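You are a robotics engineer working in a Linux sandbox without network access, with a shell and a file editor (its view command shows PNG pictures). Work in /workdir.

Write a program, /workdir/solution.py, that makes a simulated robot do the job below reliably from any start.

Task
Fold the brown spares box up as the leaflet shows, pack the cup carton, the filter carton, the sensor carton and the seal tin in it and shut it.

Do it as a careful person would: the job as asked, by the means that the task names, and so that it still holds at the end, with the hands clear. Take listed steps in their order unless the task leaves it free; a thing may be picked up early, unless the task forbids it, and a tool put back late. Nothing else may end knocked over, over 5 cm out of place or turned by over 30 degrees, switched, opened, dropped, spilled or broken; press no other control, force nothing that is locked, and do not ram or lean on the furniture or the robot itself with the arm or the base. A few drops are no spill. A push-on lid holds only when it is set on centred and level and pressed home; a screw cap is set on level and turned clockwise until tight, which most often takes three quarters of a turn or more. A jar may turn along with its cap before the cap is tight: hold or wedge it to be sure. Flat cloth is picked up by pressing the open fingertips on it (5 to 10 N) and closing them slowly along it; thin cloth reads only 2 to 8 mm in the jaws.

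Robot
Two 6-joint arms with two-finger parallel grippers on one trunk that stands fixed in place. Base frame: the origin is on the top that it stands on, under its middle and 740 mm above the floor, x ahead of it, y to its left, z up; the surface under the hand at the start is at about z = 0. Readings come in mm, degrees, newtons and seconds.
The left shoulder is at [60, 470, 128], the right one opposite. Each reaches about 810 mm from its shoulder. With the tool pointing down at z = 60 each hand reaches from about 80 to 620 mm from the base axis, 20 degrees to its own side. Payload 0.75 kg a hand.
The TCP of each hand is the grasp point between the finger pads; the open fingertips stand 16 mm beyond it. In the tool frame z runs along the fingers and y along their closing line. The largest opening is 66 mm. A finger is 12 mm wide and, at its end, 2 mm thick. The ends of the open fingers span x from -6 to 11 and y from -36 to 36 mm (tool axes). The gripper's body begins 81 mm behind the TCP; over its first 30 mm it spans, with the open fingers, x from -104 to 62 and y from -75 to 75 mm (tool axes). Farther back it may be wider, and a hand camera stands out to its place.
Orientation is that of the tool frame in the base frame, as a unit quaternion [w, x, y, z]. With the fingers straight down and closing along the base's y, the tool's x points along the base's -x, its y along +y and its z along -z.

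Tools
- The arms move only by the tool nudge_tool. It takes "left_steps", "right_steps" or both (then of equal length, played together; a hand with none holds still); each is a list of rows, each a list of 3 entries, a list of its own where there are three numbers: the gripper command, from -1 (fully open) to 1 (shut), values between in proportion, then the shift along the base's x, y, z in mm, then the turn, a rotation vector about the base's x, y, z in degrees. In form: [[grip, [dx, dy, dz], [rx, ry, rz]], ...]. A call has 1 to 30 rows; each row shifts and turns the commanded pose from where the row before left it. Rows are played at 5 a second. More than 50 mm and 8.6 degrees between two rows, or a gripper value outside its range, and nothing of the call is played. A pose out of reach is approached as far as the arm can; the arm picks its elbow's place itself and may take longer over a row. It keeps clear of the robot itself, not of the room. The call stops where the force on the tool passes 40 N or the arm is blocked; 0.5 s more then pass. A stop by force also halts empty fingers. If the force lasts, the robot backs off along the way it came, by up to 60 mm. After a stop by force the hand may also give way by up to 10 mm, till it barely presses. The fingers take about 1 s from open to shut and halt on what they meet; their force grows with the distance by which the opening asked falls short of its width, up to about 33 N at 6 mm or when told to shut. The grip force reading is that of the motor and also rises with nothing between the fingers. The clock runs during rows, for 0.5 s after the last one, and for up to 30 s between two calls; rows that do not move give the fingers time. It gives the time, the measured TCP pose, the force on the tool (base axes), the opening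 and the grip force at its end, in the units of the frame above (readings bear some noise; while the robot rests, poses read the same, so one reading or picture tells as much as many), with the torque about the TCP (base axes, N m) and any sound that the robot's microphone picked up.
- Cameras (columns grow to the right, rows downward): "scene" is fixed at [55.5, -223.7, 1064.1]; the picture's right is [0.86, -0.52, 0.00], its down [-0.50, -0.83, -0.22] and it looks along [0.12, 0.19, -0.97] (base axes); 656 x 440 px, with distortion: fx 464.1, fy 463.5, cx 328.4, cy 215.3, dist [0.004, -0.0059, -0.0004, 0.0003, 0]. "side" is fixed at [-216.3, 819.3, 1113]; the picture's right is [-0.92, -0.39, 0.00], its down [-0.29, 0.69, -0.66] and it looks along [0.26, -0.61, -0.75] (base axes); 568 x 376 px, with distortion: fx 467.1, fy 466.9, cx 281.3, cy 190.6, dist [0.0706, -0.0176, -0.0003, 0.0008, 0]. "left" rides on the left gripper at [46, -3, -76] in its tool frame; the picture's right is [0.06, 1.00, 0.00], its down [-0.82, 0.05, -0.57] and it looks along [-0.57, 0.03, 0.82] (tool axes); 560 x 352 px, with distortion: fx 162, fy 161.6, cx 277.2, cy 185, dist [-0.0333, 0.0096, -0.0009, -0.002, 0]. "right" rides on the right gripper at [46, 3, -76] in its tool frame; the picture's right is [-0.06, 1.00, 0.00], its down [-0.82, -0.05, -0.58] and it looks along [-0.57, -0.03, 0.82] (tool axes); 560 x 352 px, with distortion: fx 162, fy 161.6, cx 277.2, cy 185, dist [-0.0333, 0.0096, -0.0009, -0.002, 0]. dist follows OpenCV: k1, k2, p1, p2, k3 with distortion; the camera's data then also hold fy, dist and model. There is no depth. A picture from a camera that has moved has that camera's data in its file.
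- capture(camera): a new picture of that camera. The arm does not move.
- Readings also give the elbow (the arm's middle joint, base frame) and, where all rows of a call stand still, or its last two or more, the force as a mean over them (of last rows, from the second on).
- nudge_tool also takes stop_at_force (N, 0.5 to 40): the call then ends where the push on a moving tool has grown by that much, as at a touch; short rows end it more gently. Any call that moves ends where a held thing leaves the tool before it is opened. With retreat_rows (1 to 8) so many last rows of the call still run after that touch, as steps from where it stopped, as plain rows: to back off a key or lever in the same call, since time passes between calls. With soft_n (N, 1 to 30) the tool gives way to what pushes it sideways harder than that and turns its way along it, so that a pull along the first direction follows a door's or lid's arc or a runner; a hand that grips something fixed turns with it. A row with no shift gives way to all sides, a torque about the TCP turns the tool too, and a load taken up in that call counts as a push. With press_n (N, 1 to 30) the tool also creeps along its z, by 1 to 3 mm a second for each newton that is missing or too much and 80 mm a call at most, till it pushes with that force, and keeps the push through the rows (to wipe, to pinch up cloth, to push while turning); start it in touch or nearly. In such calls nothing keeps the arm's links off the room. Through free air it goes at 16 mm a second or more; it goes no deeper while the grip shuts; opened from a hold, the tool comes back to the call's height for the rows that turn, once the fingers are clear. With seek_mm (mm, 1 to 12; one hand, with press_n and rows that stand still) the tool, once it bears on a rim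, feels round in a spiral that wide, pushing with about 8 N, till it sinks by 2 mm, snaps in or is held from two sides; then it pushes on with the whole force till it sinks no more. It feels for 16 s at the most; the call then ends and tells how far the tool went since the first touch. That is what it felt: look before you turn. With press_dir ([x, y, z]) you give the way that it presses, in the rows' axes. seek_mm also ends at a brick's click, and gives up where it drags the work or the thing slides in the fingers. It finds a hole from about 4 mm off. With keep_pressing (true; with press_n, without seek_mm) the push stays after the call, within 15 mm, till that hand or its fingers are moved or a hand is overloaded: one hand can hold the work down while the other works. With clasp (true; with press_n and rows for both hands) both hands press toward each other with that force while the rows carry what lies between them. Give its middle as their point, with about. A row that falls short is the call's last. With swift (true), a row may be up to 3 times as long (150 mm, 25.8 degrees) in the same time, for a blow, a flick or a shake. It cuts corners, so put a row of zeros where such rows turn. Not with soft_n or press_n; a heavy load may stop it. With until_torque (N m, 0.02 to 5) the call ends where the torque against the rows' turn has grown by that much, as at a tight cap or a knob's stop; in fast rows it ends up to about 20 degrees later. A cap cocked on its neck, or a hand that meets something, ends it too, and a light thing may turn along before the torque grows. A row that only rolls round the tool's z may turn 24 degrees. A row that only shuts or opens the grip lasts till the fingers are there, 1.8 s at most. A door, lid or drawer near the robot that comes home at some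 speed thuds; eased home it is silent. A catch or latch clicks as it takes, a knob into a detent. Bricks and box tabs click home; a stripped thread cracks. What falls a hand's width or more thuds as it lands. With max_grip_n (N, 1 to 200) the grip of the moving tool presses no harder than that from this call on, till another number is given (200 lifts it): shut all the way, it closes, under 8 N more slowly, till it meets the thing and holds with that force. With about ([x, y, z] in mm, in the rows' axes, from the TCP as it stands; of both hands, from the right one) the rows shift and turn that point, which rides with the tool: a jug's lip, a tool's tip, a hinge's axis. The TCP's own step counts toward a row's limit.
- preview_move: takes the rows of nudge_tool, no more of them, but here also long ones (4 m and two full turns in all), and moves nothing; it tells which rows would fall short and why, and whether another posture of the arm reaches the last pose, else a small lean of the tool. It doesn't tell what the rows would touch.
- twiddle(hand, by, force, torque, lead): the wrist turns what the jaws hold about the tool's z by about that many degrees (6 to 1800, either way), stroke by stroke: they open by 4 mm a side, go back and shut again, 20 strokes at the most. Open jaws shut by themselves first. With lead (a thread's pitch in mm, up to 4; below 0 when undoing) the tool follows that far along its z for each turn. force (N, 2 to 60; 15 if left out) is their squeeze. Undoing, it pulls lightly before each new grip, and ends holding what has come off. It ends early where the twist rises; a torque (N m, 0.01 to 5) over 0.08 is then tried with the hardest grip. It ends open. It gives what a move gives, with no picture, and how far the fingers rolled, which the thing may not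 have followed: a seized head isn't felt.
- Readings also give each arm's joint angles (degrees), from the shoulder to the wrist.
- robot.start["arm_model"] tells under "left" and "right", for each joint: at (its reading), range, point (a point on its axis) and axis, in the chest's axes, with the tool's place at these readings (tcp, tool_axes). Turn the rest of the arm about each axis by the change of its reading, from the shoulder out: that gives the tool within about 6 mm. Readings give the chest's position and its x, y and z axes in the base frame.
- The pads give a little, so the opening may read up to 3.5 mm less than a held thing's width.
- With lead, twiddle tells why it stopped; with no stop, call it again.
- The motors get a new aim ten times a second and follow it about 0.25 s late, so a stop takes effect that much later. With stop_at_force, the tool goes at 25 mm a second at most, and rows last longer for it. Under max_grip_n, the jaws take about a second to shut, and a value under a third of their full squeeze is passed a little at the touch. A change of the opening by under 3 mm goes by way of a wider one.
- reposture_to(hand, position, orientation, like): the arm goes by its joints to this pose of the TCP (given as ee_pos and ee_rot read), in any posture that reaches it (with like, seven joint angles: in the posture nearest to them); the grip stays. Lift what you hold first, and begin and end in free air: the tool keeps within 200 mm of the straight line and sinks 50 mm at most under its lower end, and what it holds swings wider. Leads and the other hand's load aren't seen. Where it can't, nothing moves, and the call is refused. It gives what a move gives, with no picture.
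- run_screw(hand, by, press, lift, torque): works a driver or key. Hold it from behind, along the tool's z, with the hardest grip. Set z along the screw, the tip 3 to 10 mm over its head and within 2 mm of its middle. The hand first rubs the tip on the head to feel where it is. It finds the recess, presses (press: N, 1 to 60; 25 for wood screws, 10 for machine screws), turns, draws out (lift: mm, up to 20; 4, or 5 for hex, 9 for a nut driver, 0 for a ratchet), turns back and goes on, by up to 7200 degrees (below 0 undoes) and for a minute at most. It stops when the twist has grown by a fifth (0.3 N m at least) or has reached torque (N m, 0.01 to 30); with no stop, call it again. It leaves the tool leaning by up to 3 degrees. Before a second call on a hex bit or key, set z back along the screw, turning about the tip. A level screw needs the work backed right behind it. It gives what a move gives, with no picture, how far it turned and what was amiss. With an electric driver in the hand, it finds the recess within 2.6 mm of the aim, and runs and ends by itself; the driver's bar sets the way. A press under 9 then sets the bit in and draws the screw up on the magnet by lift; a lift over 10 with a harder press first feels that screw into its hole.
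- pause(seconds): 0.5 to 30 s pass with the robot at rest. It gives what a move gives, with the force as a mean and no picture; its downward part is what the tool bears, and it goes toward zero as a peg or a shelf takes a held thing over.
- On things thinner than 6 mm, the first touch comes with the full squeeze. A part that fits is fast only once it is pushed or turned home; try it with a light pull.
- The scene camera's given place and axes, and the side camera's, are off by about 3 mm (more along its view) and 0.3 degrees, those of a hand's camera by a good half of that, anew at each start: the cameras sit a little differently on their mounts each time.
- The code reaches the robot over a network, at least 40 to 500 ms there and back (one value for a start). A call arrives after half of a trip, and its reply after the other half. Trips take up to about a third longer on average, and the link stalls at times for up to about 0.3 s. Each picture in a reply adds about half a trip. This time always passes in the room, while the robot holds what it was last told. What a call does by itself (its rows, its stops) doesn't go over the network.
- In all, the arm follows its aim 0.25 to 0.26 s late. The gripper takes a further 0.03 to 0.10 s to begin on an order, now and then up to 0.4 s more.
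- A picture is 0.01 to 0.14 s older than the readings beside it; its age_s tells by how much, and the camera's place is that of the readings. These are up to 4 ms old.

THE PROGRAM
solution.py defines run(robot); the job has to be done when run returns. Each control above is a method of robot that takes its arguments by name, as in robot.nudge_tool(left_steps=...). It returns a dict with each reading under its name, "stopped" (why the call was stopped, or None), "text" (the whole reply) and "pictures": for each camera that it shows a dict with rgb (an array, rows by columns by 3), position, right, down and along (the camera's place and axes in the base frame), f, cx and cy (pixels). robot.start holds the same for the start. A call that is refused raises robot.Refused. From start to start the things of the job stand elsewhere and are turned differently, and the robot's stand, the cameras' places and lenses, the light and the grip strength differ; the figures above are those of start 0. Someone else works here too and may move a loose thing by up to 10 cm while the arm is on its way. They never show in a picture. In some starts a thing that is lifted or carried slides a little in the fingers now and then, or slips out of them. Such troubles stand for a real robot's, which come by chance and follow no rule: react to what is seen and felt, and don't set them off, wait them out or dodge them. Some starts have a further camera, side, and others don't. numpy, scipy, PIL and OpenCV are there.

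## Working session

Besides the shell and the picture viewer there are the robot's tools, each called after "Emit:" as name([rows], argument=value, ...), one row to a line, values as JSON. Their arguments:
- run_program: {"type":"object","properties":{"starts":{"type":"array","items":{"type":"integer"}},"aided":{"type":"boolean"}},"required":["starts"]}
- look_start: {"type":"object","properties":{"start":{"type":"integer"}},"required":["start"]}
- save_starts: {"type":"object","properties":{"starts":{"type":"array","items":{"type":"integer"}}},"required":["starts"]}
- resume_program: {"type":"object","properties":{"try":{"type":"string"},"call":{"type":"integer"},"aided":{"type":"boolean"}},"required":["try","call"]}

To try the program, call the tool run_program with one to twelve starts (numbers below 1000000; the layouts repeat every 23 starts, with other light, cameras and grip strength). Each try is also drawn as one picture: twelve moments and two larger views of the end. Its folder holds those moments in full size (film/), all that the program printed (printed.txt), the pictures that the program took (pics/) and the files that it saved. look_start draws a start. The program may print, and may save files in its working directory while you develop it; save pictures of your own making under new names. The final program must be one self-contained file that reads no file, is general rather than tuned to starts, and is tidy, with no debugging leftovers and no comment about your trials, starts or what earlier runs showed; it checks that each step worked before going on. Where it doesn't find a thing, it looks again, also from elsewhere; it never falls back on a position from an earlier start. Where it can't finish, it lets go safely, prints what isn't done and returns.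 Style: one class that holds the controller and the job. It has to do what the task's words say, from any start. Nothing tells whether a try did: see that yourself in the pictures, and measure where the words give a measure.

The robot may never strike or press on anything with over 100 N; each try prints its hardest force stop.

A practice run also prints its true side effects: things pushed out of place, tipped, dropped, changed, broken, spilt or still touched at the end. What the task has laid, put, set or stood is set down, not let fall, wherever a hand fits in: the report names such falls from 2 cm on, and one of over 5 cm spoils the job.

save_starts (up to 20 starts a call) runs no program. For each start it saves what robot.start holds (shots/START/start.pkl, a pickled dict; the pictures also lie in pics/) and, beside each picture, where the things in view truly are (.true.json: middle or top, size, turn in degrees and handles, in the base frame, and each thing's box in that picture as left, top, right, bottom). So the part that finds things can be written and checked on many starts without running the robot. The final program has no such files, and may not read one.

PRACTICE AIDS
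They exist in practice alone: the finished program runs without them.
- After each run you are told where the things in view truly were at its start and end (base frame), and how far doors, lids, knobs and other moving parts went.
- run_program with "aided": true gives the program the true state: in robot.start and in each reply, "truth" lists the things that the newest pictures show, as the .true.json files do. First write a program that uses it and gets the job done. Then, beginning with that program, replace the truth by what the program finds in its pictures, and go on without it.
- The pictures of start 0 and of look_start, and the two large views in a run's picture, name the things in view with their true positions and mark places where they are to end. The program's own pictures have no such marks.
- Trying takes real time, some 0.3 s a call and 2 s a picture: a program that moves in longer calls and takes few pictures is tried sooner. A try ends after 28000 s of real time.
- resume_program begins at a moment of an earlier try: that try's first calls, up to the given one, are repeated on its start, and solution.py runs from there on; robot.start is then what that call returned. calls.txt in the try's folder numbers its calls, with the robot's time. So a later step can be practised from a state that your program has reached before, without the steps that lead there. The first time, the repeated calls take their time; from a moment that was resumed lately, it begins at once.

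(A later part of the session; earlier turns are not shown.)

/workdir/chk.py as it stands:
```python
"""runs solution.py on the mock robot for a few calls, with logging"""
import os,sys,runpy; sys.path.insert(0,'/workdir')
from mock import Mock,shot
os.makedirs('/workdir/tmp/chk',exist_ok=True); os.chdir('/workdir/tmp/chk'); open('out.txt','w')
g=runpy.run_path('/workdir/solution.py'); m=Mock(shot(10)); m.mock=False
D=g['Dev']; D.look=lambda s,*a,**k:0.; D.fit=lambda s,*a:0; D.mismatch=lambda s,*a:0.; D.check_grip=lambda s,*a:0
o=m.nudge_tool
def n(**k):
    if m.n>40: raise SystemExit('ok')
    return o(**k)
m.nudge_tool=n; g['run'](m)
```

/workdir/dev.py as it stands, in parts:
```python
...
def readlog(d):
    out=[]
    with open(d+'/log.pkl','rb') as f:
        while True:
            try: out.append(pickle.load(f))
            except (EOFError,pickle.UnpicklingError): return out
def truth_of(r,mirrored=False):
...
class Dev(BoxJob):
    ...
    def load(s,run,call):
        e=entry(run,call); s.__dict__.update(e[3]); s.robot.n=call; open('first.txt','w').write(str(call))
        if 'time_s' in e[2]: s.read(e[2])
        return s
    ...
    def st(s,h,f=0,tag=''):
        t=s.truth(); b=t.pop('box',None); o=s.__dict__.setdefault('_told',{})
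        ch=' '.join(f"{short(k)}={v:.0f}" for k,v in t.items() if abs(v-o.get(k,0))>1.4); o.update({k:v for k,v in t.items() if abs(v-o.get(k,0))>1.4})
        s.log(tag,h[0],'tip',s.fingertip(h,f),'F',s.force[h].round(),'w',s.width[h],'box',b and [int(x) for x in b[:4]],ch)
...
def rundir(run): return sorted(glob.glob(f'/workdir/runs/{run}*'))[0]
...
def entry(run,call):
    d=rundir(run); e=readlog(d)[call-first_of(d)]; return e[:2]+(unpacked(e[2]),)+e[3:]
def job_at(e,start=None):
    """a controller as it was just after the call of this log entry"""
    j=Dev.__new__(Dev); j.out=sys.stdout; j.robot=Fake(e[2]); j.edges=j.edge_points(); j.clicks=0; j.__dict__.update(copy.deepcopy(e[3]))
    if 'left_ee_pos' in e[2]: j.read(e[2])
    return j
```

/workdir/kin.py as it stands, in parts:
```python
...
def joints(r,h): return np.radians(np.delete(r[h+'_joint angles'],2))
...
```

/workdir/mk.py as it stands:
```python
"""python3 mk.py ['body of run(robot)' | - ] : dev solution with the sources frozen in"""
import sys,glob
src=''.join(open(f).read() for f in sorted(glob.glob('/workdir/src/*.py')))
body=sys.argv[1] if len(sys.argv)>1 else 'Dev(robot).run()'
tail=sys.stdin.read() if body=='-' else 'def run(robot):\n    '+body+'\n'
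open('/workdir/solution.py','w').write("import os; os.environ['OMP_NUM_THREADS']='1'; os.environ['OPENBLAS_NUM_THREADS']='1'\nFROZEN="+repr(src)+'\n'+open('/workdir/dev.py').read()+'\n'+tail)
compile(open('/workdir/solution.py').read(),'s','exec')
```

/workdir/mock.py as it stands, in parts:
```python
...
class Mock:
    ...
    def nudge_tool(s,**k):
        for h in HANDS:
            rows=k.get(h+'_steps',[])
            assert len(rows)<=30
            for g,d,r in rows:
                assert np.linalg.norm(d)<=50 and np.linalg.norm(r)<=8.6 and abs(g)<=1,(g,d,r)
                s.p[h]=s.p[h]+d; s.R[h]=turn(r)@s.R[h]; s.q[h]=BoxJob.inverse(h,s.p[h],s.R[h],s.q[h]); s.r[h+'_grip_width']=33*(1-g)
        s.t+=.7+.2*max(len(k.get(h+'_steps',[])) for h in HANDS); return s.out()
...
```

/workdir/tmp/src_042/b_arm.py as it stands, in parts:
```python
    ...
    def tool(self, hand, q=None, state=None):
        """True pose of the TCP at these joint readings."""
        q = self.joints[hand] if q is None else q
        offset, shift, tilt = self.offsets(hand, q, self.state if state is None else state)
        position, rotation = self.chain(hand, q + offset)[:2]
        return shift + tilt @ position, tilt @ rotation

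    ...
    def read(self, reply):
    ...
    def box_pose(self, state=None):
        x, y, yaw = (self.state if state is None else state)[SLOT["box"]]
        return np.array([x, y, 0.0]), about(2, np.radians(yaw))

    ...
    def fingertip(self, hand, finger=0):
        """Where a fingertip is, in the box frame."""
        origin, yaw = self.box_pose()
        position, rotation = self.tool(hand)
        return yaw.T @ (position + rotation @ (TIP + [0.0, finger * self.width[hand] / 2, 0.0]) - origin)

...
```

View /workdir/runs/042_start7/film/08_511s.png

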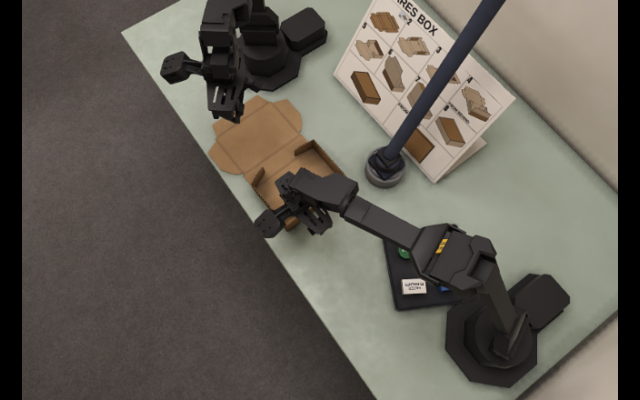

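```bash
cd /workdir; python3 - <<'E'
from dev import *
for r,a,b in (('042_start7',219,233),('042_start20',190,202),('042_start0',208,221),('042_start5',254,266)):
    L=readlog(rundir(r)); m=L[5][3]['mirrored']; last=None
    print(r)
    for c in range(a,b):
        t=truth_of(L[c][2],m); j=job_at(L[c]); p,R=j.tool('left')
        print(' ',c,[f'{n}{l}' for n,l in L[c][4]][-2:],[round(t.get(k,-1)) for k in ('side+','back ear+','side-','back ear-')],np.round(t['box'][:4]),j.fingertip('left'),(j.box_pose()[1].T@R)[:,2].round(2).tolist(),(j.box_pose()[1].T@R)[:,0].round(1).tolist()) if c>b-7 or 'back ear+' in t else None
E
```

```text
042_start7
  219 ['fold_front15', 'move4'] [90, 80, -1, 80] [202.  98.  -3.   0.] [97.7 15.2 23.6] [0.01, -0.48, -0.88] [0.0, -0.9, 0.5]
  220 ['fold_front15', 'move4'] [90, 80, -1, 80] [202.  98.  -3.   0.] [97.6 15.1 23.6] [0.01, -0.48, -0.88] [0.0, -0.9, 0.5]
  221 ['fold_front15', 'move4'] [90, 80, -1, 80] [202.  98.  -3.   0.] [97.6 15.2 23.5] [0.01, -0.48, -0.88] [0.0, -0.9, 0.5]
  222 ['fold_front15', 'move4'] [90, 80, 82, -1] [202.  98.  -3.   0.] [97.5 15.2 23.5] [0.01, -0.48, -0.88] [0.0, -0.9, 0.5]
  223 ['fold_front15', 'move4'] [90, 80, 88, -1] [202.  99.  -3.   0.] [97.3 15.4 23.5] [0.01, -0.48, -0.88] [0.0, -0.9, 0.5]
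  224 ['fold_front15', 'move4'] [90, 80, 90, -1] [202.  99.  -3.   0.] [97.3 15.5 23.6] [0.01, -0.48, -0.88] [0.0, -0.9, 0.5]
  225 ['fold_front15', 'move4'] [90, 80, 90, -1] [202.  99.  -3.   0.] [97.9 15.8 23.7] [0.01, -0.48, -0.88] [0.0, -0.9, 0.5]
  226 ['fold_front15', 'move4'] [90, 80, 90, -1] [202.  99.  -3.   0.] [97.8 15.9 23.5] [0.01, -0.48, -0.88] [0.0, -0.9, 0.5]
  227 ['fold_front15', 'move4'] [90, 80, 90, -1] [202.  99.  -3.   0.] [97.8 16.  23.5] [0.01, -0.48, -0.88] [0.0, -0.9, 0.5]
  228 ['fold_front15', 'move4'] [91, 80, 90, -1] [202.  99.  -3.   0.] [97.7 16.  23.5] [0.01, -0.48, -0.88] [0.0, -0.9, 0.5]
  229 ['fold_front15', 'move4'] [91, 80, 90, -1] [202.  99.  -3.   0.] [97.5 16.  23.5] [0.01, -0.48, -0.88] [0.0, -0.9, 0.5]
  230 ['release3', 'move4'] [90, 65, 90, -1] [203.  92.  -3.   0.] [98.7 15.7 23.6] [0.01, -0.49, -0.87] [0.0, -0.9, 0.5]
  231 ['release4', 'move4'] [90, 65, 90, -1] [203.  92.  -3.   0.] [93.9 43.1 71.5] [0.0, -0.48, -0.88] [0.0, -0.9, 0.5]
  232 ['withdraw2', 'travel35'] [89, 65, 89, 80] [204.  92.  -3.   0.] [ 64.3  97.5 278. ] [0.09, -0.09, -0.99] [-0.7, -0.7, -0.0]
042_start20
  190 ['fold_front15', 'move4'] [90, 81, -1, 81] [203.  99.  -3.   0.] [96.4 16.4 22.8] [0.0, -0.48, -0.88] [0.0, -0.9, 0.5]
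  191 ['fold_front15', 'move4'] [91, 81, -1, 81] [203.  99.  -3.   0.] [96.3 16.4 22.8] [0.0, -0.48, -0.88] [0.0, -0.9, 0.5]
  192 ['fold_front15', 'move4'] [91, 81, -1, 81] [203.  99.  -3.   0.] [96.2 16.5 22.8] [0.0, -0.48, -0.88] [0.0, -0.9, 0.5]
  193 ['fold_front15', 'move4'] [91, 81, 79, -1] [203.  99.  -3.   0.] [96.1 16.6 22.8] [0.0, -0.48, -0.88] [0.0, -0.9, 0.5]
  194 ['fold_front15', 'move4'] [91, 81, 87, -1] [203. 100.  -3.   0.] [96.1 16.7 22.7] [0.0, -0.48, -0.88] [0.0, -0.9, 0.5]
  195 ['fold_front15', 'move4'] [91, 81, 90, -1] [203. 100.  -3.   0.] [96.  16.8 22.7] [0.0, -0.48, -0.88] [0.0, -0.9, 0.5]
  196 ['fold_front15', 'move4'] [91, 81, 90, -1] [203. 100.  -3.   0.] [96.  16.9 22.6] [0.0, -0.48, -0.88] [0.0, -0.9, 0.5]
  197 ['fold_front15', 'move4'] [91, 81, 90, -1] [203. 100.  -3.   0.] [96.  16.9 22.6] [0.0, -0.48, -0.88] [0.0, -0.9, 0.5]
  198 ['fold_front15', 'move4'] [91, 81, 90, -1] [203.  99.  -3.   0.] [95.9 16.9 22.6] [0.0, -0.48, -0.88] [0.0, -0.9, 0.5]
  199 ['release3', 'move4'] [90, 74, 90, -1] [204.  93.  -2.   0.] [94.1 18.2 23.1] [0.01, -0.48, -0.88] [0.0, -0.9, 0.5]
  200 ['release4', 'move4'] [90, 74, 90, -1] [206.  93.  -3.   0.] [93.9 45.6 69.2] [-0.0, -0.48, -0.88] [0.0, -0.9, 0.5]
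  201 ['withdraw2', 'travel35'] [90, 74, 90, 81] [206.  93.  -3.   0.] [ 64.6  95.8 278.7] [0.08, -0.09, -0.99] [-0.7, -0.7, 0.0]
042_start0
  208 ['fold_front15', 'move4'] [91, 81, -1, 81] [197. 101.  -1.   1.] [96.  15.9 23.5] [-0.0, -0.46, -0.89] [-0.0, -0.9, 0.5]
  209 ['fold_front15', 'move4'] [91, 81, -1, 81] [197. 101.  -1.   0.] [95.9 15.9 23.5] [-0.0, -0.46, -0.89] [-0.0, -0.9, 0.5]
  210 ['fold_front15', 'move4'] [91, 81, -1, 81] [197. 101.  -1.   0.] [95.8 15.9 23.5] [-0.0, -0.46, -0.89] [-0.0, -0.9, 0.5]
  211 ['fold_front15', 'move4'] [91, 81, 87, -1] [196. 101.  -1.   0.] [95.7 16.  23.5] [-0.0, -0.46, -0.89] [-0.0, -0.9, 0.5]
  212 ['fold_front15', 'move4'] [91, 81, 90, -1] [196. 102.  -1.   0.] [95.9 16.2 23.8] [-0.0, -0.46, -0.89] [-0.0, -0.9, 0.5]
  213 ['fold_front15', 'move4'] [90, 81, 90, -1] [196. 102.  -2.   0.] [95.9 16.  23.7] [-0.01, -0.47, -0.88] [-0.0, -0.9, 0.5]
  214 ['fold_front15', 'move4'] [90, 81, 90, -1] [196. 103.  -2.   0.] [96.1 16.2 23.4] [-0.01, -0.47, -0.88] [-0.0, -0.9, 0.5]
  215 ['fold_front15', 'move4'] [91, 81, 91, -1] [196. 103.  -2.   0.] [96.1 16.1 23.4] [-0.01, -0.47, -0.88] [-0.0, -0.9, 0.5]
  216 ['fold_front15', 'move4'] [91, 81, 91, -1] [196. 103.  -2.   0.] [96.  16.  23.4] [-0.01, -0.47, -0.88] [-0.0, -0.9, 0.5]
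  217 ['fold_front15', 'move4'] [91, 81, 91, -1] [196. 101.  -1.   0.] [95.  15.1 23.7] [-0.01, -0.47, -0.88] [-0.0, -0.9, 0.5]
  218 ['release3', 'move4'] [91, 80, 90, -1] [195.  96.   1.   0.] [98.3 15.3 23.6] [0.0, -0.48, -0.88] [0.0, -0.9, 0.5]
  219 ['release4', 'move4'] [91, 80, 90, -1] [196.  96.   0.   0.] [95.1 43.9 68.7] [-0.01, -0.47, -0.88] [-0.0, -0.9, 0.5]
  220 ['withdraw2', 'travel35'] [90, 80, 90, 81] [197.  96.  -1.   0.] [ 75.5  96.4 276.1] [0.06, -0.07, -1.0] [-0.8, -0.6, -0.0]
042_start5
  254 ['fold_front15', 'move4'] [91, 81, -1, 81] [210.  92.   0.   0.] [98.4 16.3 23.1] [0.01, -0.48, -0.88] [0.0, -0.9, 0.5]
  255 ['fold_front15', 'move4'] [91, 81, -1, 81] [210.  92.   0.   0.] [98.4 16.3 23.1] [0.01, -0.48, -0.88] [0.0, -0.9, 0.5]
  256 ['fold_front15', 'move4'] [91, 81, -1, 81] [210.  92.   0.   0.] [98.3 16.4 23.1] [0.01, -0.48, -0.88] [0.0, -0.9, 0.5]
  257 ['fold_front15', 'move4'] [91, 81, -1, 81] [210.  92.   0.   0.] [98.3 16.4 23.2] [0.01, -0.48, -0.88] [0.0, -0.9, 0.5]
  258 ['fold_front15', 'move4'] [91, 81, 87, -1] [210.  92.   0.   0.] [98.3 16.5 23.2] [0.01, -0.48, -0.88] [0.0, -0.9, 0.5]
  259 ['fold_front15', 'move4'] [91, 81, 91, -1] [210.  92.   0.   0.] [98.2 16.6 23.2] [0.01, -0.48, -0.88] [0.0, -0.9, 0.5]
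  260 ['fold_front15', 'move4'] [91, 81, 91, -1] [210.  92.   0.   0.] [98.1 16.6 23.2] [0.01, -0.48, -0.88] [0.0, -0.9, 0.5]
  261 ['fold_front15', 'move4'] [91, 81, 91, -1] [210.  92.   0.   0.] [98.1 16.6 23.2] [0.01, -0.48, -0.88] [0.0, -0.9, 0.5]
  262 ['fold_front15', 'move4'] [91, 81, 91, -1] [210.  92.   0.   0.] [97.9 16.5 23.2] [0.01, -0.48, -0.88] [0.0, -0.9, 0.5]
  263 ['release3', 'move4'] [91, 80, 91, -1] [208.  85.   2.   0.] [98.5 15.4 24. ] [0.01, -0.48, -0.87] [0.0, -0.9, 0.5]
  264 ['release4', 'move4'] [91, 80, 90, -1] [208.  85.   2.   0.] [98.8 43.3 69.8] [0.01, -0.48, -0.87] [0.0, -0.9, 0.5]
  265 ['withdraw2', 'travel35'] [91, 80, 90, 81] [208.  85.   2.   0.] [ 62.4 103.5 282.6] [0.04, -0.1, -0.99] [-0.8, -0.6, 0.0]
```

```bash
cd /workdir; python3 show.py 042_start5 494 612 | grep -v "capture\|travel\|back_off" | cut -c1-200; grep -A12 "STEP 18" runs/042_start5/out.txt | cut -c1-200
```

```text
499 shut19 r [1.2 -74.3 28.2] err[1 1 0] F[-4 -9 3] w49.6 box[199 0 1 0]
505 shut21 l [-0.4 45.2 59.3] err[0 0 2] F[-2 11 2] w64.7 box[199 0 0 0] back=90 lid=65 be-=90 be+=90
506 shut23 r [-1.5 -120.7 66.1] err[-2 0 0] F[5 10 -4] w49.6 box[199 -1 0 0]
511 shut25 r [-0.7 -72.7 98.4] err[-1 2 3] F[-5 -9 2] w0.1 box[199 -2 0 0]
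512 shut26 r [-0.6 -47.1 78.9] err[-1 0 -1] F[-4 -15 1] w0.1 box[199 -2 0 0] back=89 flap=116
513 shut28.move_both6 l [-0.3 44.4 58.3] err[0 0 3] F[-3 13 2] w64.7 r [3. -49.7 69.5] err[3 -1 -3] F[0 -1 5] w0.1 box[199 -2 0 0] lid=72 flap=113
514 shut28.move_both6 l [-0.1 44. 56.8] err[0 0 3] F[-3 13 2] w64.7 r [3. -51.1 61.6] err[3 -1 -2] F[1 -2 5] w0.1 box[199 -2 0 0] lid=75
515 shut28.move_both6 l [-0.4 42.5 54.8] err[0 -1 3] F[-4 11 2] w61.7 r [3. -52.9 53.1] err[3 -2 -2] F[2 -1 5] w0.1 box[199 -2 0 0] lid=80 flap=110
516 shut28.move_both6 l [-0.4 42.9 54.] err[0 0 4] F[-3 13 3] w61.6 r [3.3 -53. 48.1] err[3 -2 -3] F[1 -1 4] w0.1 box[199 -2 0 0] back=87 lid=83 flap=108
517 shut29 l [-0.5 40.4 54.6] err[-1 -2 7] F[-4 14 7] w61.7 box[199 -2 0 0] back=90 lid=81 flap=114
518 shut30 r [1.8 -83.4 82.2] err[2 -1 -1] F[5 11 -5] w0.1 box[199 -3 0 0] back=87 lid=87 flap=91
519 shut31 l [-1. 39.9 49.5] err[-1 -2 4] F[-2 9 2] w61.3 box[198 -3 0 0] lid=91 flap=88
520 shut32.wait1 box[198 -3 0 0]
521 shut33 l [2.8 70.7 113.] err[3 1 -2] F[0 -1 -7] w66.4 box[199 -2 0 0]
541 shut19 r [1.4 -73.2 29.9] err[1 2 2] F[-4 -9 2] w50.0 box[199 -2 0 0]
546 shut21 l [2.1 46.2 57.1] err[2 1 0] F[4 -9 -3] w63.2 box[199 -2 0 0]
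547 shut23 r [-0. -120.9 64.7] err[0 0 -1] F[5 11 -4] w50.0 box[199 -2 0 0]
552 shut25 r [-0.6 -66.2 91.7] err[-1 2 2] F[-3 -6 2] w0.0 box[199 -2 0 0]
553 shut26 r [0.3 -47.5 79.5] err[0 -1 -1] F[-4 -10 0] w0.0 box[199 -2 0 0]
554 shut28.move_both6 l [-0.6 46.1 55.1] err[-1 2 0] F[-4 10 0] w62.7 r [0.8 -47.8 72.9] err[1 1 1] F[0 2 4] w0.0 box[199 -2 0 0]
555 shut28.move_both6 l [-0.8 44.8 53.5] err[-1 1 0] F[-4 10 -1] w62.7 r [1. -49.7 64.3] err[1 0 1] F[1 2 4] w0.0 box[199 -2 0 0]
556 shut28.move_both6 l [-1. 44.4 51.] err[-1 1 -1] F[-4 10 0] w62.7 r [1.2 -50.1 56.8] err[1 0 2] F[2 1 4] w0.0 box[199 -2 0 0]
557 shut28.move_both6 l [-1.1 44.3 49.6] err[-1 2 0] F[-3 11 0] w62.1 r [1.4 -49.9 51.7] err[1 1 1] F[1 3 4] w0.0 box[199 -2 0 0]
558 shut29 l [-0.6 43.5 47.3] err[-1 1 -1] F[-4 11 -1] w62.1 box[199 -2 0 0]
559 shut30 r [0.9 -83.2 83.1] err[1 -1 0] F[5 10 -4] w0.0 box[199 -3 0 0]
560 shut31 l [-1.2 42.9 46.4] err[-1 1 0] F[-3 10 2] w60.6 box[199 -2 0 0]
561 shut32.wait1 box[200 -3 0 0]
562 shut33 l [2.2 71.7 112.9] err[2 2 -3] F[0 -1 -7] w66.1 box[200 -2 0 0]
582 shut19 r [1.3 -75.1 28.] err[1 0 0] F[-4 -9 2] w50.1 box[200 -2 0 0]
587 shut21 l [1.9 45.6 57.2] err[2 0 0] F[5 -9 -2] w63.3 box[200 -3 0 0]
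588 shut23 r [0.7 -120.2 65.1] err[1 0 -1] F[5 11 -5] w50.1 box[200 -3 0 0]
593 shut25 r [-0.1 -67.7 90.] err[0 1 1] F[-4 -10 1] w0.0 box[200 -3 0 0]
594 shut26 r [1.3 -47.9 78.8] err[1 -1 -1] F[-4 -10 1] w0.0 box[200 -3 0 0]
595 shut28.move_both6 l [1. 45.6 54.1] err[1 1 -1] F[-4 10 0] w62.8 r [1.9 -48.8 73.1] err[2 0 1] F[0 1 6] w0.0 box[200 -3 0 0]
596 shut28.move_both6 l [0. 45. 53.4] err[0 1 0] F[-4 11 0] w62.8 r [3. -49.4 65.] err[3 0 1] F[0 0 4] w0.0 box[200 -3 0 0]
597 shut28.move_both6 l [1.2 44.4 50.8] err[1 1 -1] F[-3 12 -1] w62.8 r [2.7 -50.2 55.9] err[3 0 1] F[1 2 4] w0.0 box[200 -3 0 0]
598 shut28.move_both6 l [0.8 44.4 49.7] err[1 2 0] F[-3 11 -1] w62.8 r [2.9 -50. 51.2] err[3 1 0] F[1 2 4] w0.0 box[200 -3 0 0]
599 shut29 l [0.6 44. 47.6] err[1 2 0] F[-4 10 -1] w62.8 box[200 -3 0 0]
600 shut30 r [1.8 -82.8 81.7] err[2 0 -1] F[5 11 -5] w0.0 box[200 -3 0 0]
601 shut31 l [0.7 42.7 45.6] err[1 0 0] F[-3 12 -1] w62.8 box[200 -3 0 0]
602 shut32.wait1 box[200 -3 0 0]
603 shut33 l [3.1 71.7 114.2] err[3 2 -1] F[0 0 -7] w65.8 box[200 -3 0 0] lid=93
[493] STEP 18 shut t 1180 box [195.9   1.5   0.6]
[494] choose right 20.0 (-1, 0) None
[498]   look r [-0.   4.7  0.3] moved 0 cpu 0.4 dbox [-2.9  1.2 -0.4] fe- 86/90
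[499] choose left 20.0 (-1, 0) None
[504]   look l [-1.5 -4.2  0.8] moved 1 cpu 0.4 dbox [-2.5  1.7 -0.3] 
[506] choose right 20.0 (1, 0) None
[510]   look r [ 1.4  0.6 -0.3] moved 1 cpu 0.1 dbox [-3.2  2.9  0.6] 
[527]   look l [ 3.   1.5 -0.2] r [1.9 0.7 0.2] moved 2 cpu 0.8 dbox [-4.7  1.5  0.3] lid 87/92
[527] TROUBLE the lid is not shut
[533]   look moved 1 cpu 0.5 dbox [-3.8  1.9  0.3] 
[536] choose right 20.0 (-1, 0) None
[540]   look r [-1.9  2.  -0.6] moved 1 cpu 0.1 dbox [-3.8  1.1  0.3] lid 86/92
[541] choose left 20.0 (-1, 0) None
```

```bash
cd /workdir; python3 show.py 042_start0 519 556 | grep -v "capture\|travel\|back_off" | cut -c1-200; cat src/c_see.py | sed -n 150,305p
```

```text
524 shut19 r [1.7 -65.7 36.5] err[2 10 9] F[-4 -10 2] w50.0 box[191 1 4 0]
530 shut21 l [-6.6 47.8 57.5] err[-4 2 0] F[-3 13 2] w62.5 box[190 3 4 0] back=90 lid=67 be+=90 be-=90
531 shut21 l [-6.6 47.1 56.5] err[-4 1 -1] F[-5 14 1] w62.5 box[190 3 4 0] lid=70
532 shut23 r [-3.4 -118.3 63.3] err[-3 2 -3] F[7 10 -6] w50.0 box[190 2 4 0]
537 shut25 r [-3.2 -76.5 88.4] err[-3 1 2] F[-1 -4 5] w0.0 box[190 0 4 0]
538 shut26 r [-2.2 -46.3 73.8] err[-2 2 2] F[-5 -15 2] w0.0 box[190 0 4 0] flap=118
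539 shut28.move_both6 l [-4.9 45.9 58.4] err[-3 2 3] F[-3 21 6] w61.6 r [-2. -45.9 74.1] err[-2 3 2] F[-2 -7 -4] w0.0 box[191 -5 4 0] flap=134
540 shut28.move_both6 l [-4.4 44.6 55.7] err[-3 1 2] F[-3 18 4] w61.8 r [-1.2 -50.6 62.8] err[-1 -1 -1] F[-1 -5 5] w0.0 box[191 -6 4 0] lid=74 flap=129
541 shut28.move_both6 l [-3.5 44.8 53.8] err[-2 2 2] F[-3 19 6] w61.6 r [-0.2 -51.4 53.7] err[0 -1 -2] F[-1 -6 4] w0.0 box[191 -5 5 0] lid=79 flap=125
542 shut28.move_both6 l [-3.1 44.5 53.1] err[-2 2 3] F[-2 19 6] w61.4 r [-0.1 -52.6 48.6] err[0 -2 -2] F[-1 -6 4] w0.0 box[192 -5 5 0] lid=82 flap=123
543 shut29 l [-2.9 43.6 54.4] err[-2 1 6] F[-2 24 10] w60.5 box[192 -5 5 0]
544 shut30 r [-1. -81.6 83.] err[-1 1 0] F[6 11 -5] w0.0 box[191 -7 5 0] lid=88 flap=92
545 shut31 l [-5.3 41.8 47.3] err[-5 -1 1] F[-3 13 2] w60.9 box[190 -6 4 0] lid=91 flap=89
546 shut32.wait1 box[190 -6 4 0]
547 shut33 l [-1.2 71.6 109.7] err[0 2 -6] F[-1 0 -8] w66.0 box[191 -5 4 0]
        return shifts + np.einsum("nij,nj->ni", rotations, points), rotations

    def silhouette(self, view, state):
        """The pixels of a picture that the box should cover."""
        points, rotations = self.placed(self.frames(state))
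        pixels = self.project(view, self.camera(view, state), points[:, None] + rotations[:, None, :, 2] * [[-CARD / 2], [CARD / 2]])
        mask = np.zeros(view["light"].shape, np.uint8)
        for index in range(len(PANELS)):
            mine = pixels[(self.edges[0] == index)[:, None] & np.isfinite(pixels[..., 0])]
            if len(mine) > 2:
                cv2.fillConvexPoly(mask, cv2.convexHull(np.int32(4 * np.clip(mine, -4000, 4000))), 1, shift=2)
        return mask > 0

    def seen_edges(self, view, state):
        """The model's edge points that a camera sees, with their pixels, outward directions and what lies behind."""
        camera, frames = self.camera(view, state), self.frames(state)
        panel, (points, rotations) = self.edges[0], self.placed(frames)
        normals, faces = np.einsum("nij,nj->ni", rotations, self.edges[2]), rotations[:, :, 2]
        along = np.cross(faces, normals)
        across = unit(np.cross(along, points - camera[0]))
        across *= np.sign((across * normals).sum(1))[:, None]
        points = points + faces * (CARD / 2 * np.sign((across * faces).sum(1)))[:, None]
        pixels = self.project(view, camera, points)
        height, width = view["light"].shape
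        keep = np.all((pixels > 2) & (pixels < [width - 3, height - 3]), 1)
        panel, points, along, across, pixels = panel[keep], points[keep], along[keep], across[keep], pixels[keep]
        grain = np.linalg.norm(points - camera[0], axis=1)[:, None] / view["focus"][0]
        behind = self.hits(frames, camera[0], points + across * np.maximum(2.0 * grain, 1.5)).min(0)
        tangent = unit(self.project(view, camera, points + along) - pixels)
        outward = np.stack([tangent[:, 1], -tangent[:, 0]], 1)
        outward *= np.sign(((self.project(view, camera, points + across) - pixels) * outward).sum(1))[:, None]
        return {"panel": panel, "points": points, "pixels": pixels, "outward": outward, "behind": behind,
                "camera": camera, "frames": frames}

    def edge_offsets(self, view, edges, radius):
        """How far out along its normal the card truly ends at each edge point, and whether that was seen."""
        steps = np.arange(-radius - 1.5, radius + 1.6, 0.5)
        lines = edges["pixels"][:, None] + steps[None, :, None] * edges["outward"][:, None]
        brown, light = self.sample(view["brown"], lines), self.sample(view["light"], lines, 0.0)
        drop = np.nan_to_num(brown[:, :-6] - brown[:, 6:])
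        drop[np.minimum(light[:, :-6], light[:, 6:]) < 62.0] = 0.0
        best = drop.argmax(1)
        found = (drop.max(1) > 0.08) & (best > 0) & (best < drop.shape[1] - 1) & np.isinf(edges["behind"])
        best, rows = np.clip(best, 1, drop.shape[1] - 2), np.arange(len(best))
        a, b, c = drop[rows, best - 1], drop[rows, best], drop[rows, best + 1]
        return steps[3:-3][best] + 0.25 * (a - c) / np.minimum(a - 2 * b + c, -1e-6), found

    def edge_slopes(self, view, edges, state):
        """Change of each edge point's pixel along its normal with the state, and with a jolt of the camera."""
        camera, points, frames = edges["camera"], edges["points"], edges["frames"]
        slope = np.stack([((self.project(view, camera, points + 0.1 * axis) - edges["pixels"]) * edges["outward"]).sum(1)
                          for axis in np.eye(3)], 1) / 0.1
        by_camera = -np.concatenate([slope, np.radians(np.cross(points - camera[0], slope))], 1)
        by_state = np.zeros((len(points), len(state)))
        for index in SLOT[view["name"]]:
            moved = self.camera(view, state + 0.01 * (np.arange(len(state)) == index))
            by_state[:, index] = by_camera @ np.concatenate([moved[0] - camera[0], turn_of(moved[1] @ camera[1].T)]) / 0.01
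        by_state[:, SLOT["box"][:2]] = slope[:, :2]
        by_state[:, SLOT["box"][2]] = np.radians(np.cross(points - frames["floor"][0], slope))[:, 2]
        for index, name in enumerate(PANELS):
            mine = edges["panel"] == index
            while name != "floor":
                parent, a, b, _ = PANELS[name]
                shift, rotation = frames[name]
                lever = np.cross(points[mine] - shift - rotation @ [*a, CARD / 2], slope[mine])
                by_state[mine, SLOT[name][0]] = np.radians(lever @ rotation @ unit([b[0] - a[0], b[1] - a[1], 0.0]))
                name = parent
        return by_state, by_camera

    def fit(self, views, radii=(8, 5, 3, 2)):
        """Fits the state to the card's edges in these pictures, looking for them within so many pixels."""
        size = len(self.state)
        total = size + 6 * len(views)
        prior = np.zeros((total, total))
        prior[:size, :size] = np.linalg.inv(self.cover)
        jolts = [[0.7] * 3 + [0.15] * 3 if view["name"] in HANDS else [0.5] * 3 + [0.02] * 3 for view in views]
        prior[size:, size:] = np.diag(1.0 / np.ravel(jolts) ** 2)
        change = np.zeros(total)
        for radius in radii:
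            slopes, offsets = [], []
            state = self.state + change[:size]
            for index, view in enumerate(views):
                view["jolt"] = change[size + 6 * index:size + 6 * index + 6]
                edges = self.seen_edges(view, state)
                offset, found = self.edge_offsets(view, edges, radius)
                by_state, by_camera = self.edge_slopes(view, edges, state)
                slope = np.zeros((len(offset), total))
                slope[:, :size], slope[:, size + 6 * index:size + 6 * index + 6] = by_state, by_camera
                slopes.append(slope[found])
                offsets.append(offset[found])
            slope, offset = np.nan_to_num(np.concatenate(slopes)), np.concatenate(offsets)
            step, noise = np.zeros(total), max(1.0, radius / 2.5)
            for scale in (3.0, 2.0, 1.5, 1.0, 1.0, 1.0):
                weight = 1.0 / (1.0 + ((offset - slope @ step) / (scale * noise)) ** 2) ** 2 / (1.3 * noise) ** 2
                information = prior + slope.T @ (slope * weight[:, None])
                step = np.linalg.solve(information, slope.T @ (weight * offset) - prior @ change)
            change += step
        self.state = self.state + change[:size]
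        self.cover = np.linalg.inv(information)[:size, :size]

    def loosen(self, **spreads):
        """Allows for things having moved."""
        for name, spread in spreads.items():
            slot = SLOT[name]
            self.cover[slot, slot] += np.square(spread)

    def mismatch(self, views):
        """The share of the box's silhouette in which the pictures show something else."""
        covered = np.concatenate([view["card"][self.silhouette(view, self.state)] for view in views])
        return ((covered < 0).sum() + 1) / ((covered != 0).sum() + 1)

    def measure(self, views, name):
        """Tries a crease at all angles. Gives whether one of them suits the pictures much better than the assumed one."""
        shift, rotation = self.frames()[name]
        middle = shift + rotation @ [*PANELS[name][1], 0.0] / 2 + rotation @ [*PANELS[name][2], 0.0] / 2
        grains = [max(np.linalg.norm(self.camera(view)[0] - middle), 120.0) / view["focus"][0] for view in views]

        def area(angle):
            state = self.shaped({name: angle})
            return sum(view["card"][self.silhouette(view, state)].sum() * grain ** 2 for view, grain in zip(views, grains))

        best = max(np.arange(0.0, 112.0, 3.0), key=area)
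        better = abs(best - self.angle(name)) > 4.0 and area(best) > area(self.angle(name)) + 250.0 * len(views)
        if better:
            self.assume({name: best})
        return better

    def look(self, *hands, doubtful=()):
        """Fits the estimate to new pictures; the doubtful creases may stand at any angle. Gives how far the box has moved."""
        fixed = [self.capture(name) for name in (self.fixed if doubtful or not hands else self.fixed[:1])]
        views = fixed + [self.capture(hand) for hand in hands]
        self.loosen(box=[4.0, 4.0, 1.5], **{hand: WANDER for hand in hands},
                    **{name: [6.0 if name in doubtful else 1.5] for name in CREASES
                       if name in doubtful or name in ("back", "lid") and self.angle(name) > 5.0})
        start, cover = self.state.copy(), self.cover

        def refit(angles, pose):
            self.state, self.cover = start.copy(), cover
            self.assume({**angles, "box": pose})
            self.fit(views)

        self.fit(views)
        for _ in range(2):
            if any([self.measure(views, name) for name in doubtful]):
                refit({name: self.angle(name) for name in doubtful}, start[SLOT["box"]])
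        mismatch, kept = self.mismatch(fixed), (self.state, self.cover)
        if mismatch > 0.07:
            refit({name: self.angle(name) for name in doubtful}, self.find_box(fixed)[1])
            if self.mismatch(fixed) > 0.8 * mismatch:
                self.state, self.cover = kept
        return self.offset(self.state[SLOT["box"]], start[SLOT["box"]])

    @staticmethod
    def offset(pose, other):
        """How far the corners of the box lie apart in two poses, roughly."""
        return np.hypot(np.linalg.norm(pose[:2] - other[:2]), 2.5 * (pose[2] - other[2]))
```

```bash
cd /workdir; for a in "042_start5 55 62" "042_start5 121 128" "042_start7 87 94"; do python3 show.py $a; echo; done; python3 - <<'E'
from dev import *
for r in ('042_start0','042_start5','042_start7','042_start20','041_start0','041_start5','041_start7','041_start20'):
    L=readlog(rundir(r))
    for c,e in enumerate(L):
        if e[4][-2:-1] and e[4][-2][0]=='start_side' and e[1].get('max_grip_n')==25:
            j=job_at(e); k=job_at(L[c-1]); t=truth_of(L[c+2][2],j.mirrored); R=j.box_pose()[1].T@j.tool('left')[1]; t0=truth_of(e[2],j.mirrored); s='+' if j.fingertip('left')[0]>0 else '-'
            a,b=sorted([j.fingertip('left',1),j.fingertip('left',-1)],key=lambda p:abs(p[0]))
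            print(r,c,'slit',min(k.fingertip('left',1)[2],k.fingertip('left',-1)[2]).round(1),'in',a,'out',b,'w',j.width['left'],'Fz',j.force['left'][2],'ear',t0.get('back ear'+s),'->',t.get('side'+s),t.get('back ear'+s),'STOP' if L[c+1][2].get('stopped') else '')
E
```

```text
55 fold_side17.start_side13 l [126.2 94.3 14.7] err[-1 -1 0] F[2 -2 5] w66.1 box[218 93 1 0]
56 ld_side17.start_side14.enter_slit5 l [125.1 95.7 7.6] err[-2 1 2] F[3 -2 19] w66.1 box[218 93 1 0]
57 d_side17.start_side14.enter_slit11 l [127.9 93. 15.1] err[1 -2 2] F[4 -4 -3] w66.1 box[218 93 1 0]
58 ld_side17.start_side14.enter_slit5 l [125. 95.6 4.4] err[-2 1 -2] F[1 -2 8] w51.6 box[218 93 1 0]
59 fold_side17.start_side17 l [120.6 95.8 2.5] err[-1 0 1] F[10 -9 3] w41.4 box[218 93 1 0]
60 fold_side17.start_side19 l [114.9 95.9 10.9] err[3 1 -10] F[-3 2 -2] w29.7 box[219 93 0 1] back=-3 s+=12 be+=-2 STOP
61 fold_side17.start_side19 l [113.7 95.7 20.] err[1 1 -1] F[2 -3 5] w29.9 r [0.1 -61.3 5.9] err[0 -2 -1] F[3 8 22] w0.0 box[222 92 -1 0] back=-1 s+=8
62 fold_side17.start_side20.wait1 box[222 92 -1 0]

121 d_side17.start_side14.enter_slit11 l [-126.4 96.7 12.6] err[0 2 0] F[0 1 -8] w65.8 box[217 89 0 0]
122 ld_side17.start_side14.enter_slit5 l [-125.5 95.8 6.3] err[1 1 1] F[1 -2 20] w57.0 box[217 89 0 0]
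123 d_side17.start_side14.enter_slit11 l [-126.8 98.4 11.6] err[0 3 -1] F[-1 0 -8] w57.1 box[217 89 0 0]
124 ld_side17.start_side14.enter_slit5 l [-125.9 97.1 3.8] err[1 2 -2] F[1 3 9] w55.5 box[217 89 0 0]
125 fold_side17.start_side17 l [-120.2 97.2 1.6] err[0 0 1] F[-1 -6 3] w41.6 box[216 89 0 0]
126 fold_side17.start_side19 l [-115.3 96.2 10.2] err[-3 1 -10] F[6 -6 1] w29.6 box[215 89 1 0] back=-2 s-=13 be-=-2 STOP
127 fold_side17.start_side19 l [-113.5 96.6 18.6] err[-1 2 -2] F[-4 7 2] w30.1 r [-2.1 -59.8 5.9] err[-5 -2 -1] F[2 8 24] w0.0 box[214 89 1 1] front=2 s-=8 be-=7
128 fold_side17.start_side20.wait1 box[214 89 1 1]

87 fold_side17.start_side13 l [-128.6 96.3 14.5] err[-2 1 0] F[0 -2 7] w65.6 box[205 96 -1 0] s+=84 fe+=-7
88 ld_side17.start_side14.enter_slit5 l [-126.6 95.8 6.6] err[0 1 1] F[-1 5 24] w65.1 box[205 96 -1 0]
89 d_side17.start_side14.enter_slit11 l [-125.6 91.2 14.9] err[1 -4 2] F[-1 0 -8] w65.8 box[205 96 -1 0]
90 ld_side17.start_side14.enter_slit5 l [-126.7 95.9 3.7] err[0 1 -1] F[-3 -2 16] w56.1 box[205 96 -1 0]
91 fold_side17.start_side17 l [-121. 95.7 1.5] err[0 0 1] F[-2 -1 1] w41.4 box[205 96 -1 0]
92 fold_side17.start_side19 l [-115.9 93.1 7.9] err[-4 -2 -13] F[6 -8 2] w30.0 box[204 96 0 0] s-=3 be-=3 STOP
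93 fold_side17.start_side19 l [-112.5 97.4 17.1] err[0 2 -3] F[-6 8 2] w30.6 r [-1.2 -59.3 7.1] err[-3 -3 1] F[-1 -7 24] w0.0 box[203 96 0 0] be-=8
94 fold_side17.start_side20.wait1 box[203 96 0 0]

042_start0 74 slit 0.9 in [99.6 97.   0.7] out [141.2  97.5   1.1] w 41.6 Fz 0.0 ear -0.0 -> 54.3 -2.0 
042_start0 111 slit 0.6 in [-99.9  98.5  -0.1] out [-141.2   99.     0.5] w 41.3 Fz 11.0 ear -0.0 -> 54.0 -1.4 
042_start5 59 slit 2.2 in [99.9 95.8  2.1] out [141.3  95.7   2.9] w 41.4 Fz 3.4 ear -0.1 -> 7.8 -1.0 STOP
042_start5 92 slit 1.0 in [99.3 96.1  0.9] out [140.5  96.2   1.7] w 41.2 Fz 0.1 ear -0.3 -> 60.0 -1.3 
042_start5 125 slit 1.3 in [-99.4  97.2   1.2] out [-141.    97.3    2. ] w 41.6 Fz 2.7 ear -0.1 -> 8.3 7.2 STOP
042_start5 158 slit 1.3 in [-99.4  97.    1.3] out [-140.7   97.     2.2] w 41.3 Fz 2.3 ear -0.0 -> 61.0 -2.9 
042_start7 60 slit 0.7 in [99.6 95.7  0.5] out [141.1  95.8   1. ] w 41.5 Fz 1.6 ear -0.1 -> 53.0 -2.0 
042_start7 91 slit 1.2 in [-100.3   95.8    1.1] out [-141.6   95.7    1.9] w 41.4 Fz 0.7 ear 0.1 -> 2.7 8.4 STOP
042_start7 124 slit 1.7 in [-99.5  97.7   1.6] out [-140.9   98.     2.2] w 41.4 Fz 3.6 ear 0.1 -> 55.8 -2.3 
042_start20 60 slit 0.5 in [100.4  96.3   0.2] out [141.9  96.2   0.9] w 41.5 Fz 2.1 ear -0.1 -> 53.4 -1.8 
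042_start20 95 slit 0.5 in [-100.7   97.4    0.1] out [-142.2   97.4    0.9] w 41.5 Fz 3.1 ear -0.0 -> 53.4 1.4 
041_start0 74 slit 0.4 in [101.1  95.4   0.5] out [142.1  95.4   0.9] w 41.0 Fz 1.4 ear 0.1 -> 53.8 -0.6 
041_start0 125 slit 0.7 in [-100.9   97.5    0.6] out [-142.3   97.6    0.5] w 41.4 Fz 20.8 ear 0.0 -> 54.6 1.2 
041_start5 89 slit 2.3 in [103.3  96.2   2.5] out [150.4  96.    0.3] w 47.2 Fz -4.3 ear 0.1 -> 0.2 0.0 
041_start5 116 slit 2.7 in [102.5  96.1   3. ] out [151.8  96.3   0.9] w 49.4 Fz -1.5 ear -0.0 -> 0.2 0.1 
041_start5 141 slit 3.1 in [102.6  97.2   3.1] out [152.6  97.2   1. ] w 50.0 Fz -7.6 ear -0.0 -> 0.1 0.0 
041_start5 166 slit 3.7 in [100.2  94.7   3.3] out [141.8  94.7   3.7] w 41.6 Fz 3.4 ear -0.0 -> 53.4 -2.4 
041_start5 248 slit 1.9 in [-100.3   96.8    1.7] out [-141.8   96.9    1.7] w 41.5 Fz 14.9 ear 0.1 -> 54.1 -2.6 
041_start7 92 slit 0.2 in [100.3  95.2   0.2] out [141.8  95.2  -2.4] w 41.6 Fz -1.5 ear -0.0 -> 57.5 -1.6 
041_start7 154 slit 0.9 in [-102.7   97.4    0.3] out [-144.1   97.4    0.3] w 41.4 Fz 15.2 ear 0.2 -> 54.3 -1.7 
041_start20 60 slit 1.1 in [100.6  95.4   0.1] out [141.9  95.7   0.3] w 41.3 Fz 0.1 ear -0.3 -> 54.7 -0.3 
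```

```bash
cd /workdir; python3 mk.py - <<'E'
def run(robot):
    j=Dev(robot).load('042_start20',202)
    e=entry('042_start20',203); rows=e[1]['right_steps']
    for k in range(0,len(rows),2):
        j.read(j.robot.nudge_tool(right_steps=rows[k:k+2])); j.st('right',tag=str(k))
E
python3 chk.py; python3 - <<'E'
from dev import *
for c in (202,203):
    e=entry('042_start20',c); print([ (round(33-33*r[0]),np.round(r[1],1).tolist()) for r in e[1]['right_steps']]); print(e[2]['text'][-300:])
E
```

```text
[(29, [-0.9, 7.3, 13.4]), (32, [0.3, 3.5, 13.4]), (34, [-0.3, 2.1, 3.6]), (34, [-4.0, -9.8, -37.5]), (34, [0.1, -0.1, -3.6])]
grip_width: 33.8
right_grasp_force: 0.7
right_joint angles: [67.3, 44.2, 0.0, 61.7, 4.5, 75.3, 73.7]
right_elbow: [158.4, -236.8, 301.1]
right joints allow a turn about the tool's z of: [100.0, -240.0]
chest position: [0.1, -0.0, 128.0]
chest axes: [[1.0, 0.0, 0.0], [0.0, 1.0, 0.0], [0.0, 0.0, 1.0]]
[(28, [4.5, 0.2, 26.4]), (28, [0.0, 0.0, 0.0]), (24, [0.3, -2.2, -0.2]), (24, [0.0, 0.0, 0.0]), (20, [-0.1, -2.0, -0.2]), (20, [0.0, 0.0, 0.0]), (16, [-0.1, -2.0, -0.2]), (16, [0.0, 0.0, 0.0]), (12, [-0.1, -2.0, -0.2]), (12, [0.0, 0.0, 0.0]), (8, [-0.1, -1.5, -0.1]), (8, [0.0, 0.0, 0.0]), (4, [0.0, 0.0, 0.0]), (4, [0.0, 0.0, 0.0]), (0, [0.0, 0.0, 0.0]), (0, [0.0, 0.0, 0.0]), (0, [0.0, 0.0, 0.0]), (0, [0.0, 0.0, 0.0]), (0, [0.0, 0.0, 0.0])]
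rip_width: 39.8
right_grasp_force: 26.6
right_joint angles: [66.7, 41.2, 0.0, 66.8, 4.6, 72.9, 73.5]
right_elbow: [157.4, -245.6, 315.5]
right joints allow a turn about the tool's z of: [100.0, -240.0]
chest position: [0.1, -0.0, 128.0]
chest axes: [[1.0, 0.0, 0.0], [0.0, 1.0, 0.0], [0.0, 0.0, 1.0]]
```

Emit:
resume_program(try="042_start20", call=202, aided=true)

```text
start 20: the program ran to its end; ended at 446 s after 10 calls; force stops 0; side effects: sb box is still touched; sb box front is still touched; sb box inner is still touched; picture: runs/043_start20/film.png
truly, at the start (base frame, mm): brown spares box middle [135.0, 146.0, 2.0], turned -3.0 degrees; cup carton middle [259.0, -284.0, 15.0], turned -176.0 degrees; brown spares box inside top [135.0, 148.0, 3.0], turned -3.0 degrees; filter carton middle [172.0, -286.0, 14.0], turned 175.0 degrees; sensor carton middle [258.0, -199.0, 14.0], turned 177.0 degrees; seal tin middle [171.0, -199.0, 14.0], turned -180.0 degrees; brown spares box right front ear middle [250.0, 43.0, 2.0], turned to -0.0 degrees (shut 90.0, open 0.0); brown spares box right side middle [255.0, 141.0, 2.0], turned to 0.0 degrees (shut 90.0, open 0.0); brown spares box inner wall middle [128.0, -3.0, 2.0], turned to 0.0 degrees (shut 90.0, open 0.0); brown spares box wall top middle [129.0, 23.0, 2.0], turned to -0.0 degrees (shut 90.0, open 0.0); brown spares box front wall middle [130.0, 51.0, 2.0], turned to -0.0 degrees (shut 90.0, open 0.0); leaflet middle [494.0, 149.0, 133.0], turned -99.0 degrees; spares tray middle [216.0, -241.0, 6.0], turned -180.0 degrees; brown spares box right back ear middle [260.0, 236.0, 2.0], turned to 0.0 degrees (shut 90.0, open 0.0); brown spares box left front ear middle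 [10.0, 55.0, 2.0], turned to -0.0 degrees (shut 90.0, open 0.0); brown spares box back wall middle [139.0, 242.0, 2.0], turned to -0.0 degrees (shut 90.0, open 0.0)
truly, at the end (base frame, mm): brown spares box middle [204.0, 89.0, 4.0], turned -3.0 degrees; cup carton middle [259.0, -284.0, 15.0], turned -176.0 degrees; brown spares box inside top [204.0, 91.0, 5.0], turned -3.0 degrees; filter carton middle [172.0, -286.0, 14.0], turned 175.0 degrees; sensor carton middle [258.0, -199.0, 14.0], turned 177.0 degrees; seal tin middle [171.0, -199.0, 14.0], turned -180.0 degrees; brown spares box right front ear middle [270.0, 17.0, 33.0], turned to 86.3 degrees (shut 90.0, open 0.0); brown spares box front wall middle [200.0, 10.0, 29.0], turned to 68.4 degrees (shut 90.0, open 0.0); brown spares box wall top middle [200.0, 3.0, 55.0], turned to 38.7 degrees (shut 90.0, open 0.0); brown spares box inner wall middle [201.0, 27.0, 64.0], turned to 56.3 degrees (shut 90.0, open 0.0); brown spares box right side middle [302.0, 85.0, 28.0], turned to 84.7 degrees (shut 90.0, open 0.0); brown spares box left front ear middle [130.0, 23.0, 33.0], turned to 85.9 degrees (shut 90.0, open 0.0); brown spares box right back ear middle [280.0, 162.0, 28.0], turned to 74.3 degrees (shut 90.0, open 0.0); brown spares box left side middle [105.0, 94.0, 28.0], turned to 83.5 degrees (shut 90.0, open 0.0); brown spares box back wall middle [208.0, 185.0, 2.0], turned to 1.6 degrees (shut 90.0, open 0.0); brown spares box left back ear middle [134.0, 166.0, 28.0], turned to 80.4 degrees (shut 90.0, open 0.0)
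truly, parts that move: brown spares box right front ear turns from 90 (shut) to 0 (open) degrees: -0 at the start, -16.9 to 138.2 on the way, 86.3 at the end; brown spares box right side turns from 90 (shut) to 0 (open) degrees: 0 at the start, 0 to 142.1 on the way, 84.7 at the end; brown spares box inner wall turns from 90 (shut) to 0 (open) degrees: 0 at the start, 0 to 59.1 on the way, 56.3 at the end; brown spares box wall top turns from 90 (shut) to 0 (open) degrees: -0 at the start, -0.1 to 98.3 on the way, 38.7 at the end; brown spares box front wall turns from 90 (shut) to 0 (open) degrees: -0 at the start, -0 to 90.8 on the way, 68.4 at the end; brown spares box right back ear turns from 90 (shut) to 0 (open) degrees: 0 at the start, -16.8 to 137.9 on the way, 74.3 at the end; brown spares box left front ear turns from 90 (shut) to 0 (open) degrees: -0 at the start, -13.2 to 135.9 on the way, 85.9 at the end; brown spares box back wall turns from 90 (shut) to 0 (open) degrees: -0 at the start, -0.7 to 2.2 on the way, 1.6 at the end
```

```bash
cd /workdir; cat runs/043_start20/out.txt; python3 - <<'E'
from dev import *
for c in (198,201,202,203):
    e=entry('042_start20',c); j=job_at(e); print(c,j.lag['right'].round(2).tolist(),j.way['right'],np.degrees(j.order['right']-j.joints['right']).round(2))
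E
```

```text
[203] 0 r tip [ 49.2 -63.6   6.5] F [ 9. 21. -1.] w 40.0 box [203, 98, -2, 1] front=72 rim=39 inner=54 s+=85 fe+=87 be+=74 s-=84 fe-=87 be-=80
[204] 2 r tip [ 50.2 -65.7   6.7] F [ 9. 22. -2.] w 40.0 box [204, 96, -3, 1] 
[205] 4 r tip [ 50.6 -67.5   7.1] F [ 9. 22. -2.] w 40.1 box [204, 95, -3, 1] 
[206] 6 r tip [ 50.3 -70.2   7.7] F [ 9. 21. -2.] w 40.1 box [204, 93, -3, 1] front=70
[207] 8 r tip [ 50.  -71.9   7.7] F [ 8. 21. -2.] w 40.1 box [203, 91, -3, 2] inner=56
[208] 10 r tip [ 50.4 -73.7   7.7] F [ 8. 20. -2.] w 40.1 box [204, 89, -3, 2] back=2
[209] 12 r tip [ 50.5 -73.8   7.8] F [ 8. 19. -1.] w 40.1 box [204, 89, -3, 2] 
[210] 14 r tip [ 50.5 -73.9   8. ] F [ 6. 17. -2.] w 40.1 box [204, 89, -3, 2] 
[211] 16 r tip [ 50.5 -74.    8.1] F [ 6. 16. -2.] w 40.1 box [204, 89, -3, 2] 
[212] 18 r tip [ 50.6 -74.1   8.3] F [ 6. 15. -2.] w 40.1 box [204, 89, -3, 2] 
198 [[0.33, -0.04, 0.78, 0.51, 0.18, 0.53], [-0.04, -1.12, -0.59, -0.26, -0.61, -0.6]] [ 1.  1. -1. -1.  1.  1.] [-0.2 -0.1 -0.1 -0.6  0.4  0.2]
201 [[0.33, -0.04, 0.78, 0.51, 0.18, 0.53], [-0.04, -1.12, -0.59, -0.26, -0.61, -0.6]] [ 1.  1. -1. -1.  1.  1.] [-0.1 -0.4  0.3  0.1 -0.3  0.1]
202 [[0.33, -0.04, 0.78, 0.51, 0.18, 0.53], [-0.04, -1.12, -0.59, -0.26, -0.61, -0.6]] [ 1.  1.  1.  1. -1. -1.] [ 0.  -0.2  0.6  0.  -0.5 -0.1]
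203 [[0.33, -0.04, 0.78, 0.51, 0.18, 0.53], [-0.04, -1.12, -0.59, -0.26, -0.61, -0.6]] [-1.  -1.   1.   0.9 -1.  -1. ] [-0.1 -2.8  0.4 -0.1 -0.4 -0.4]
```

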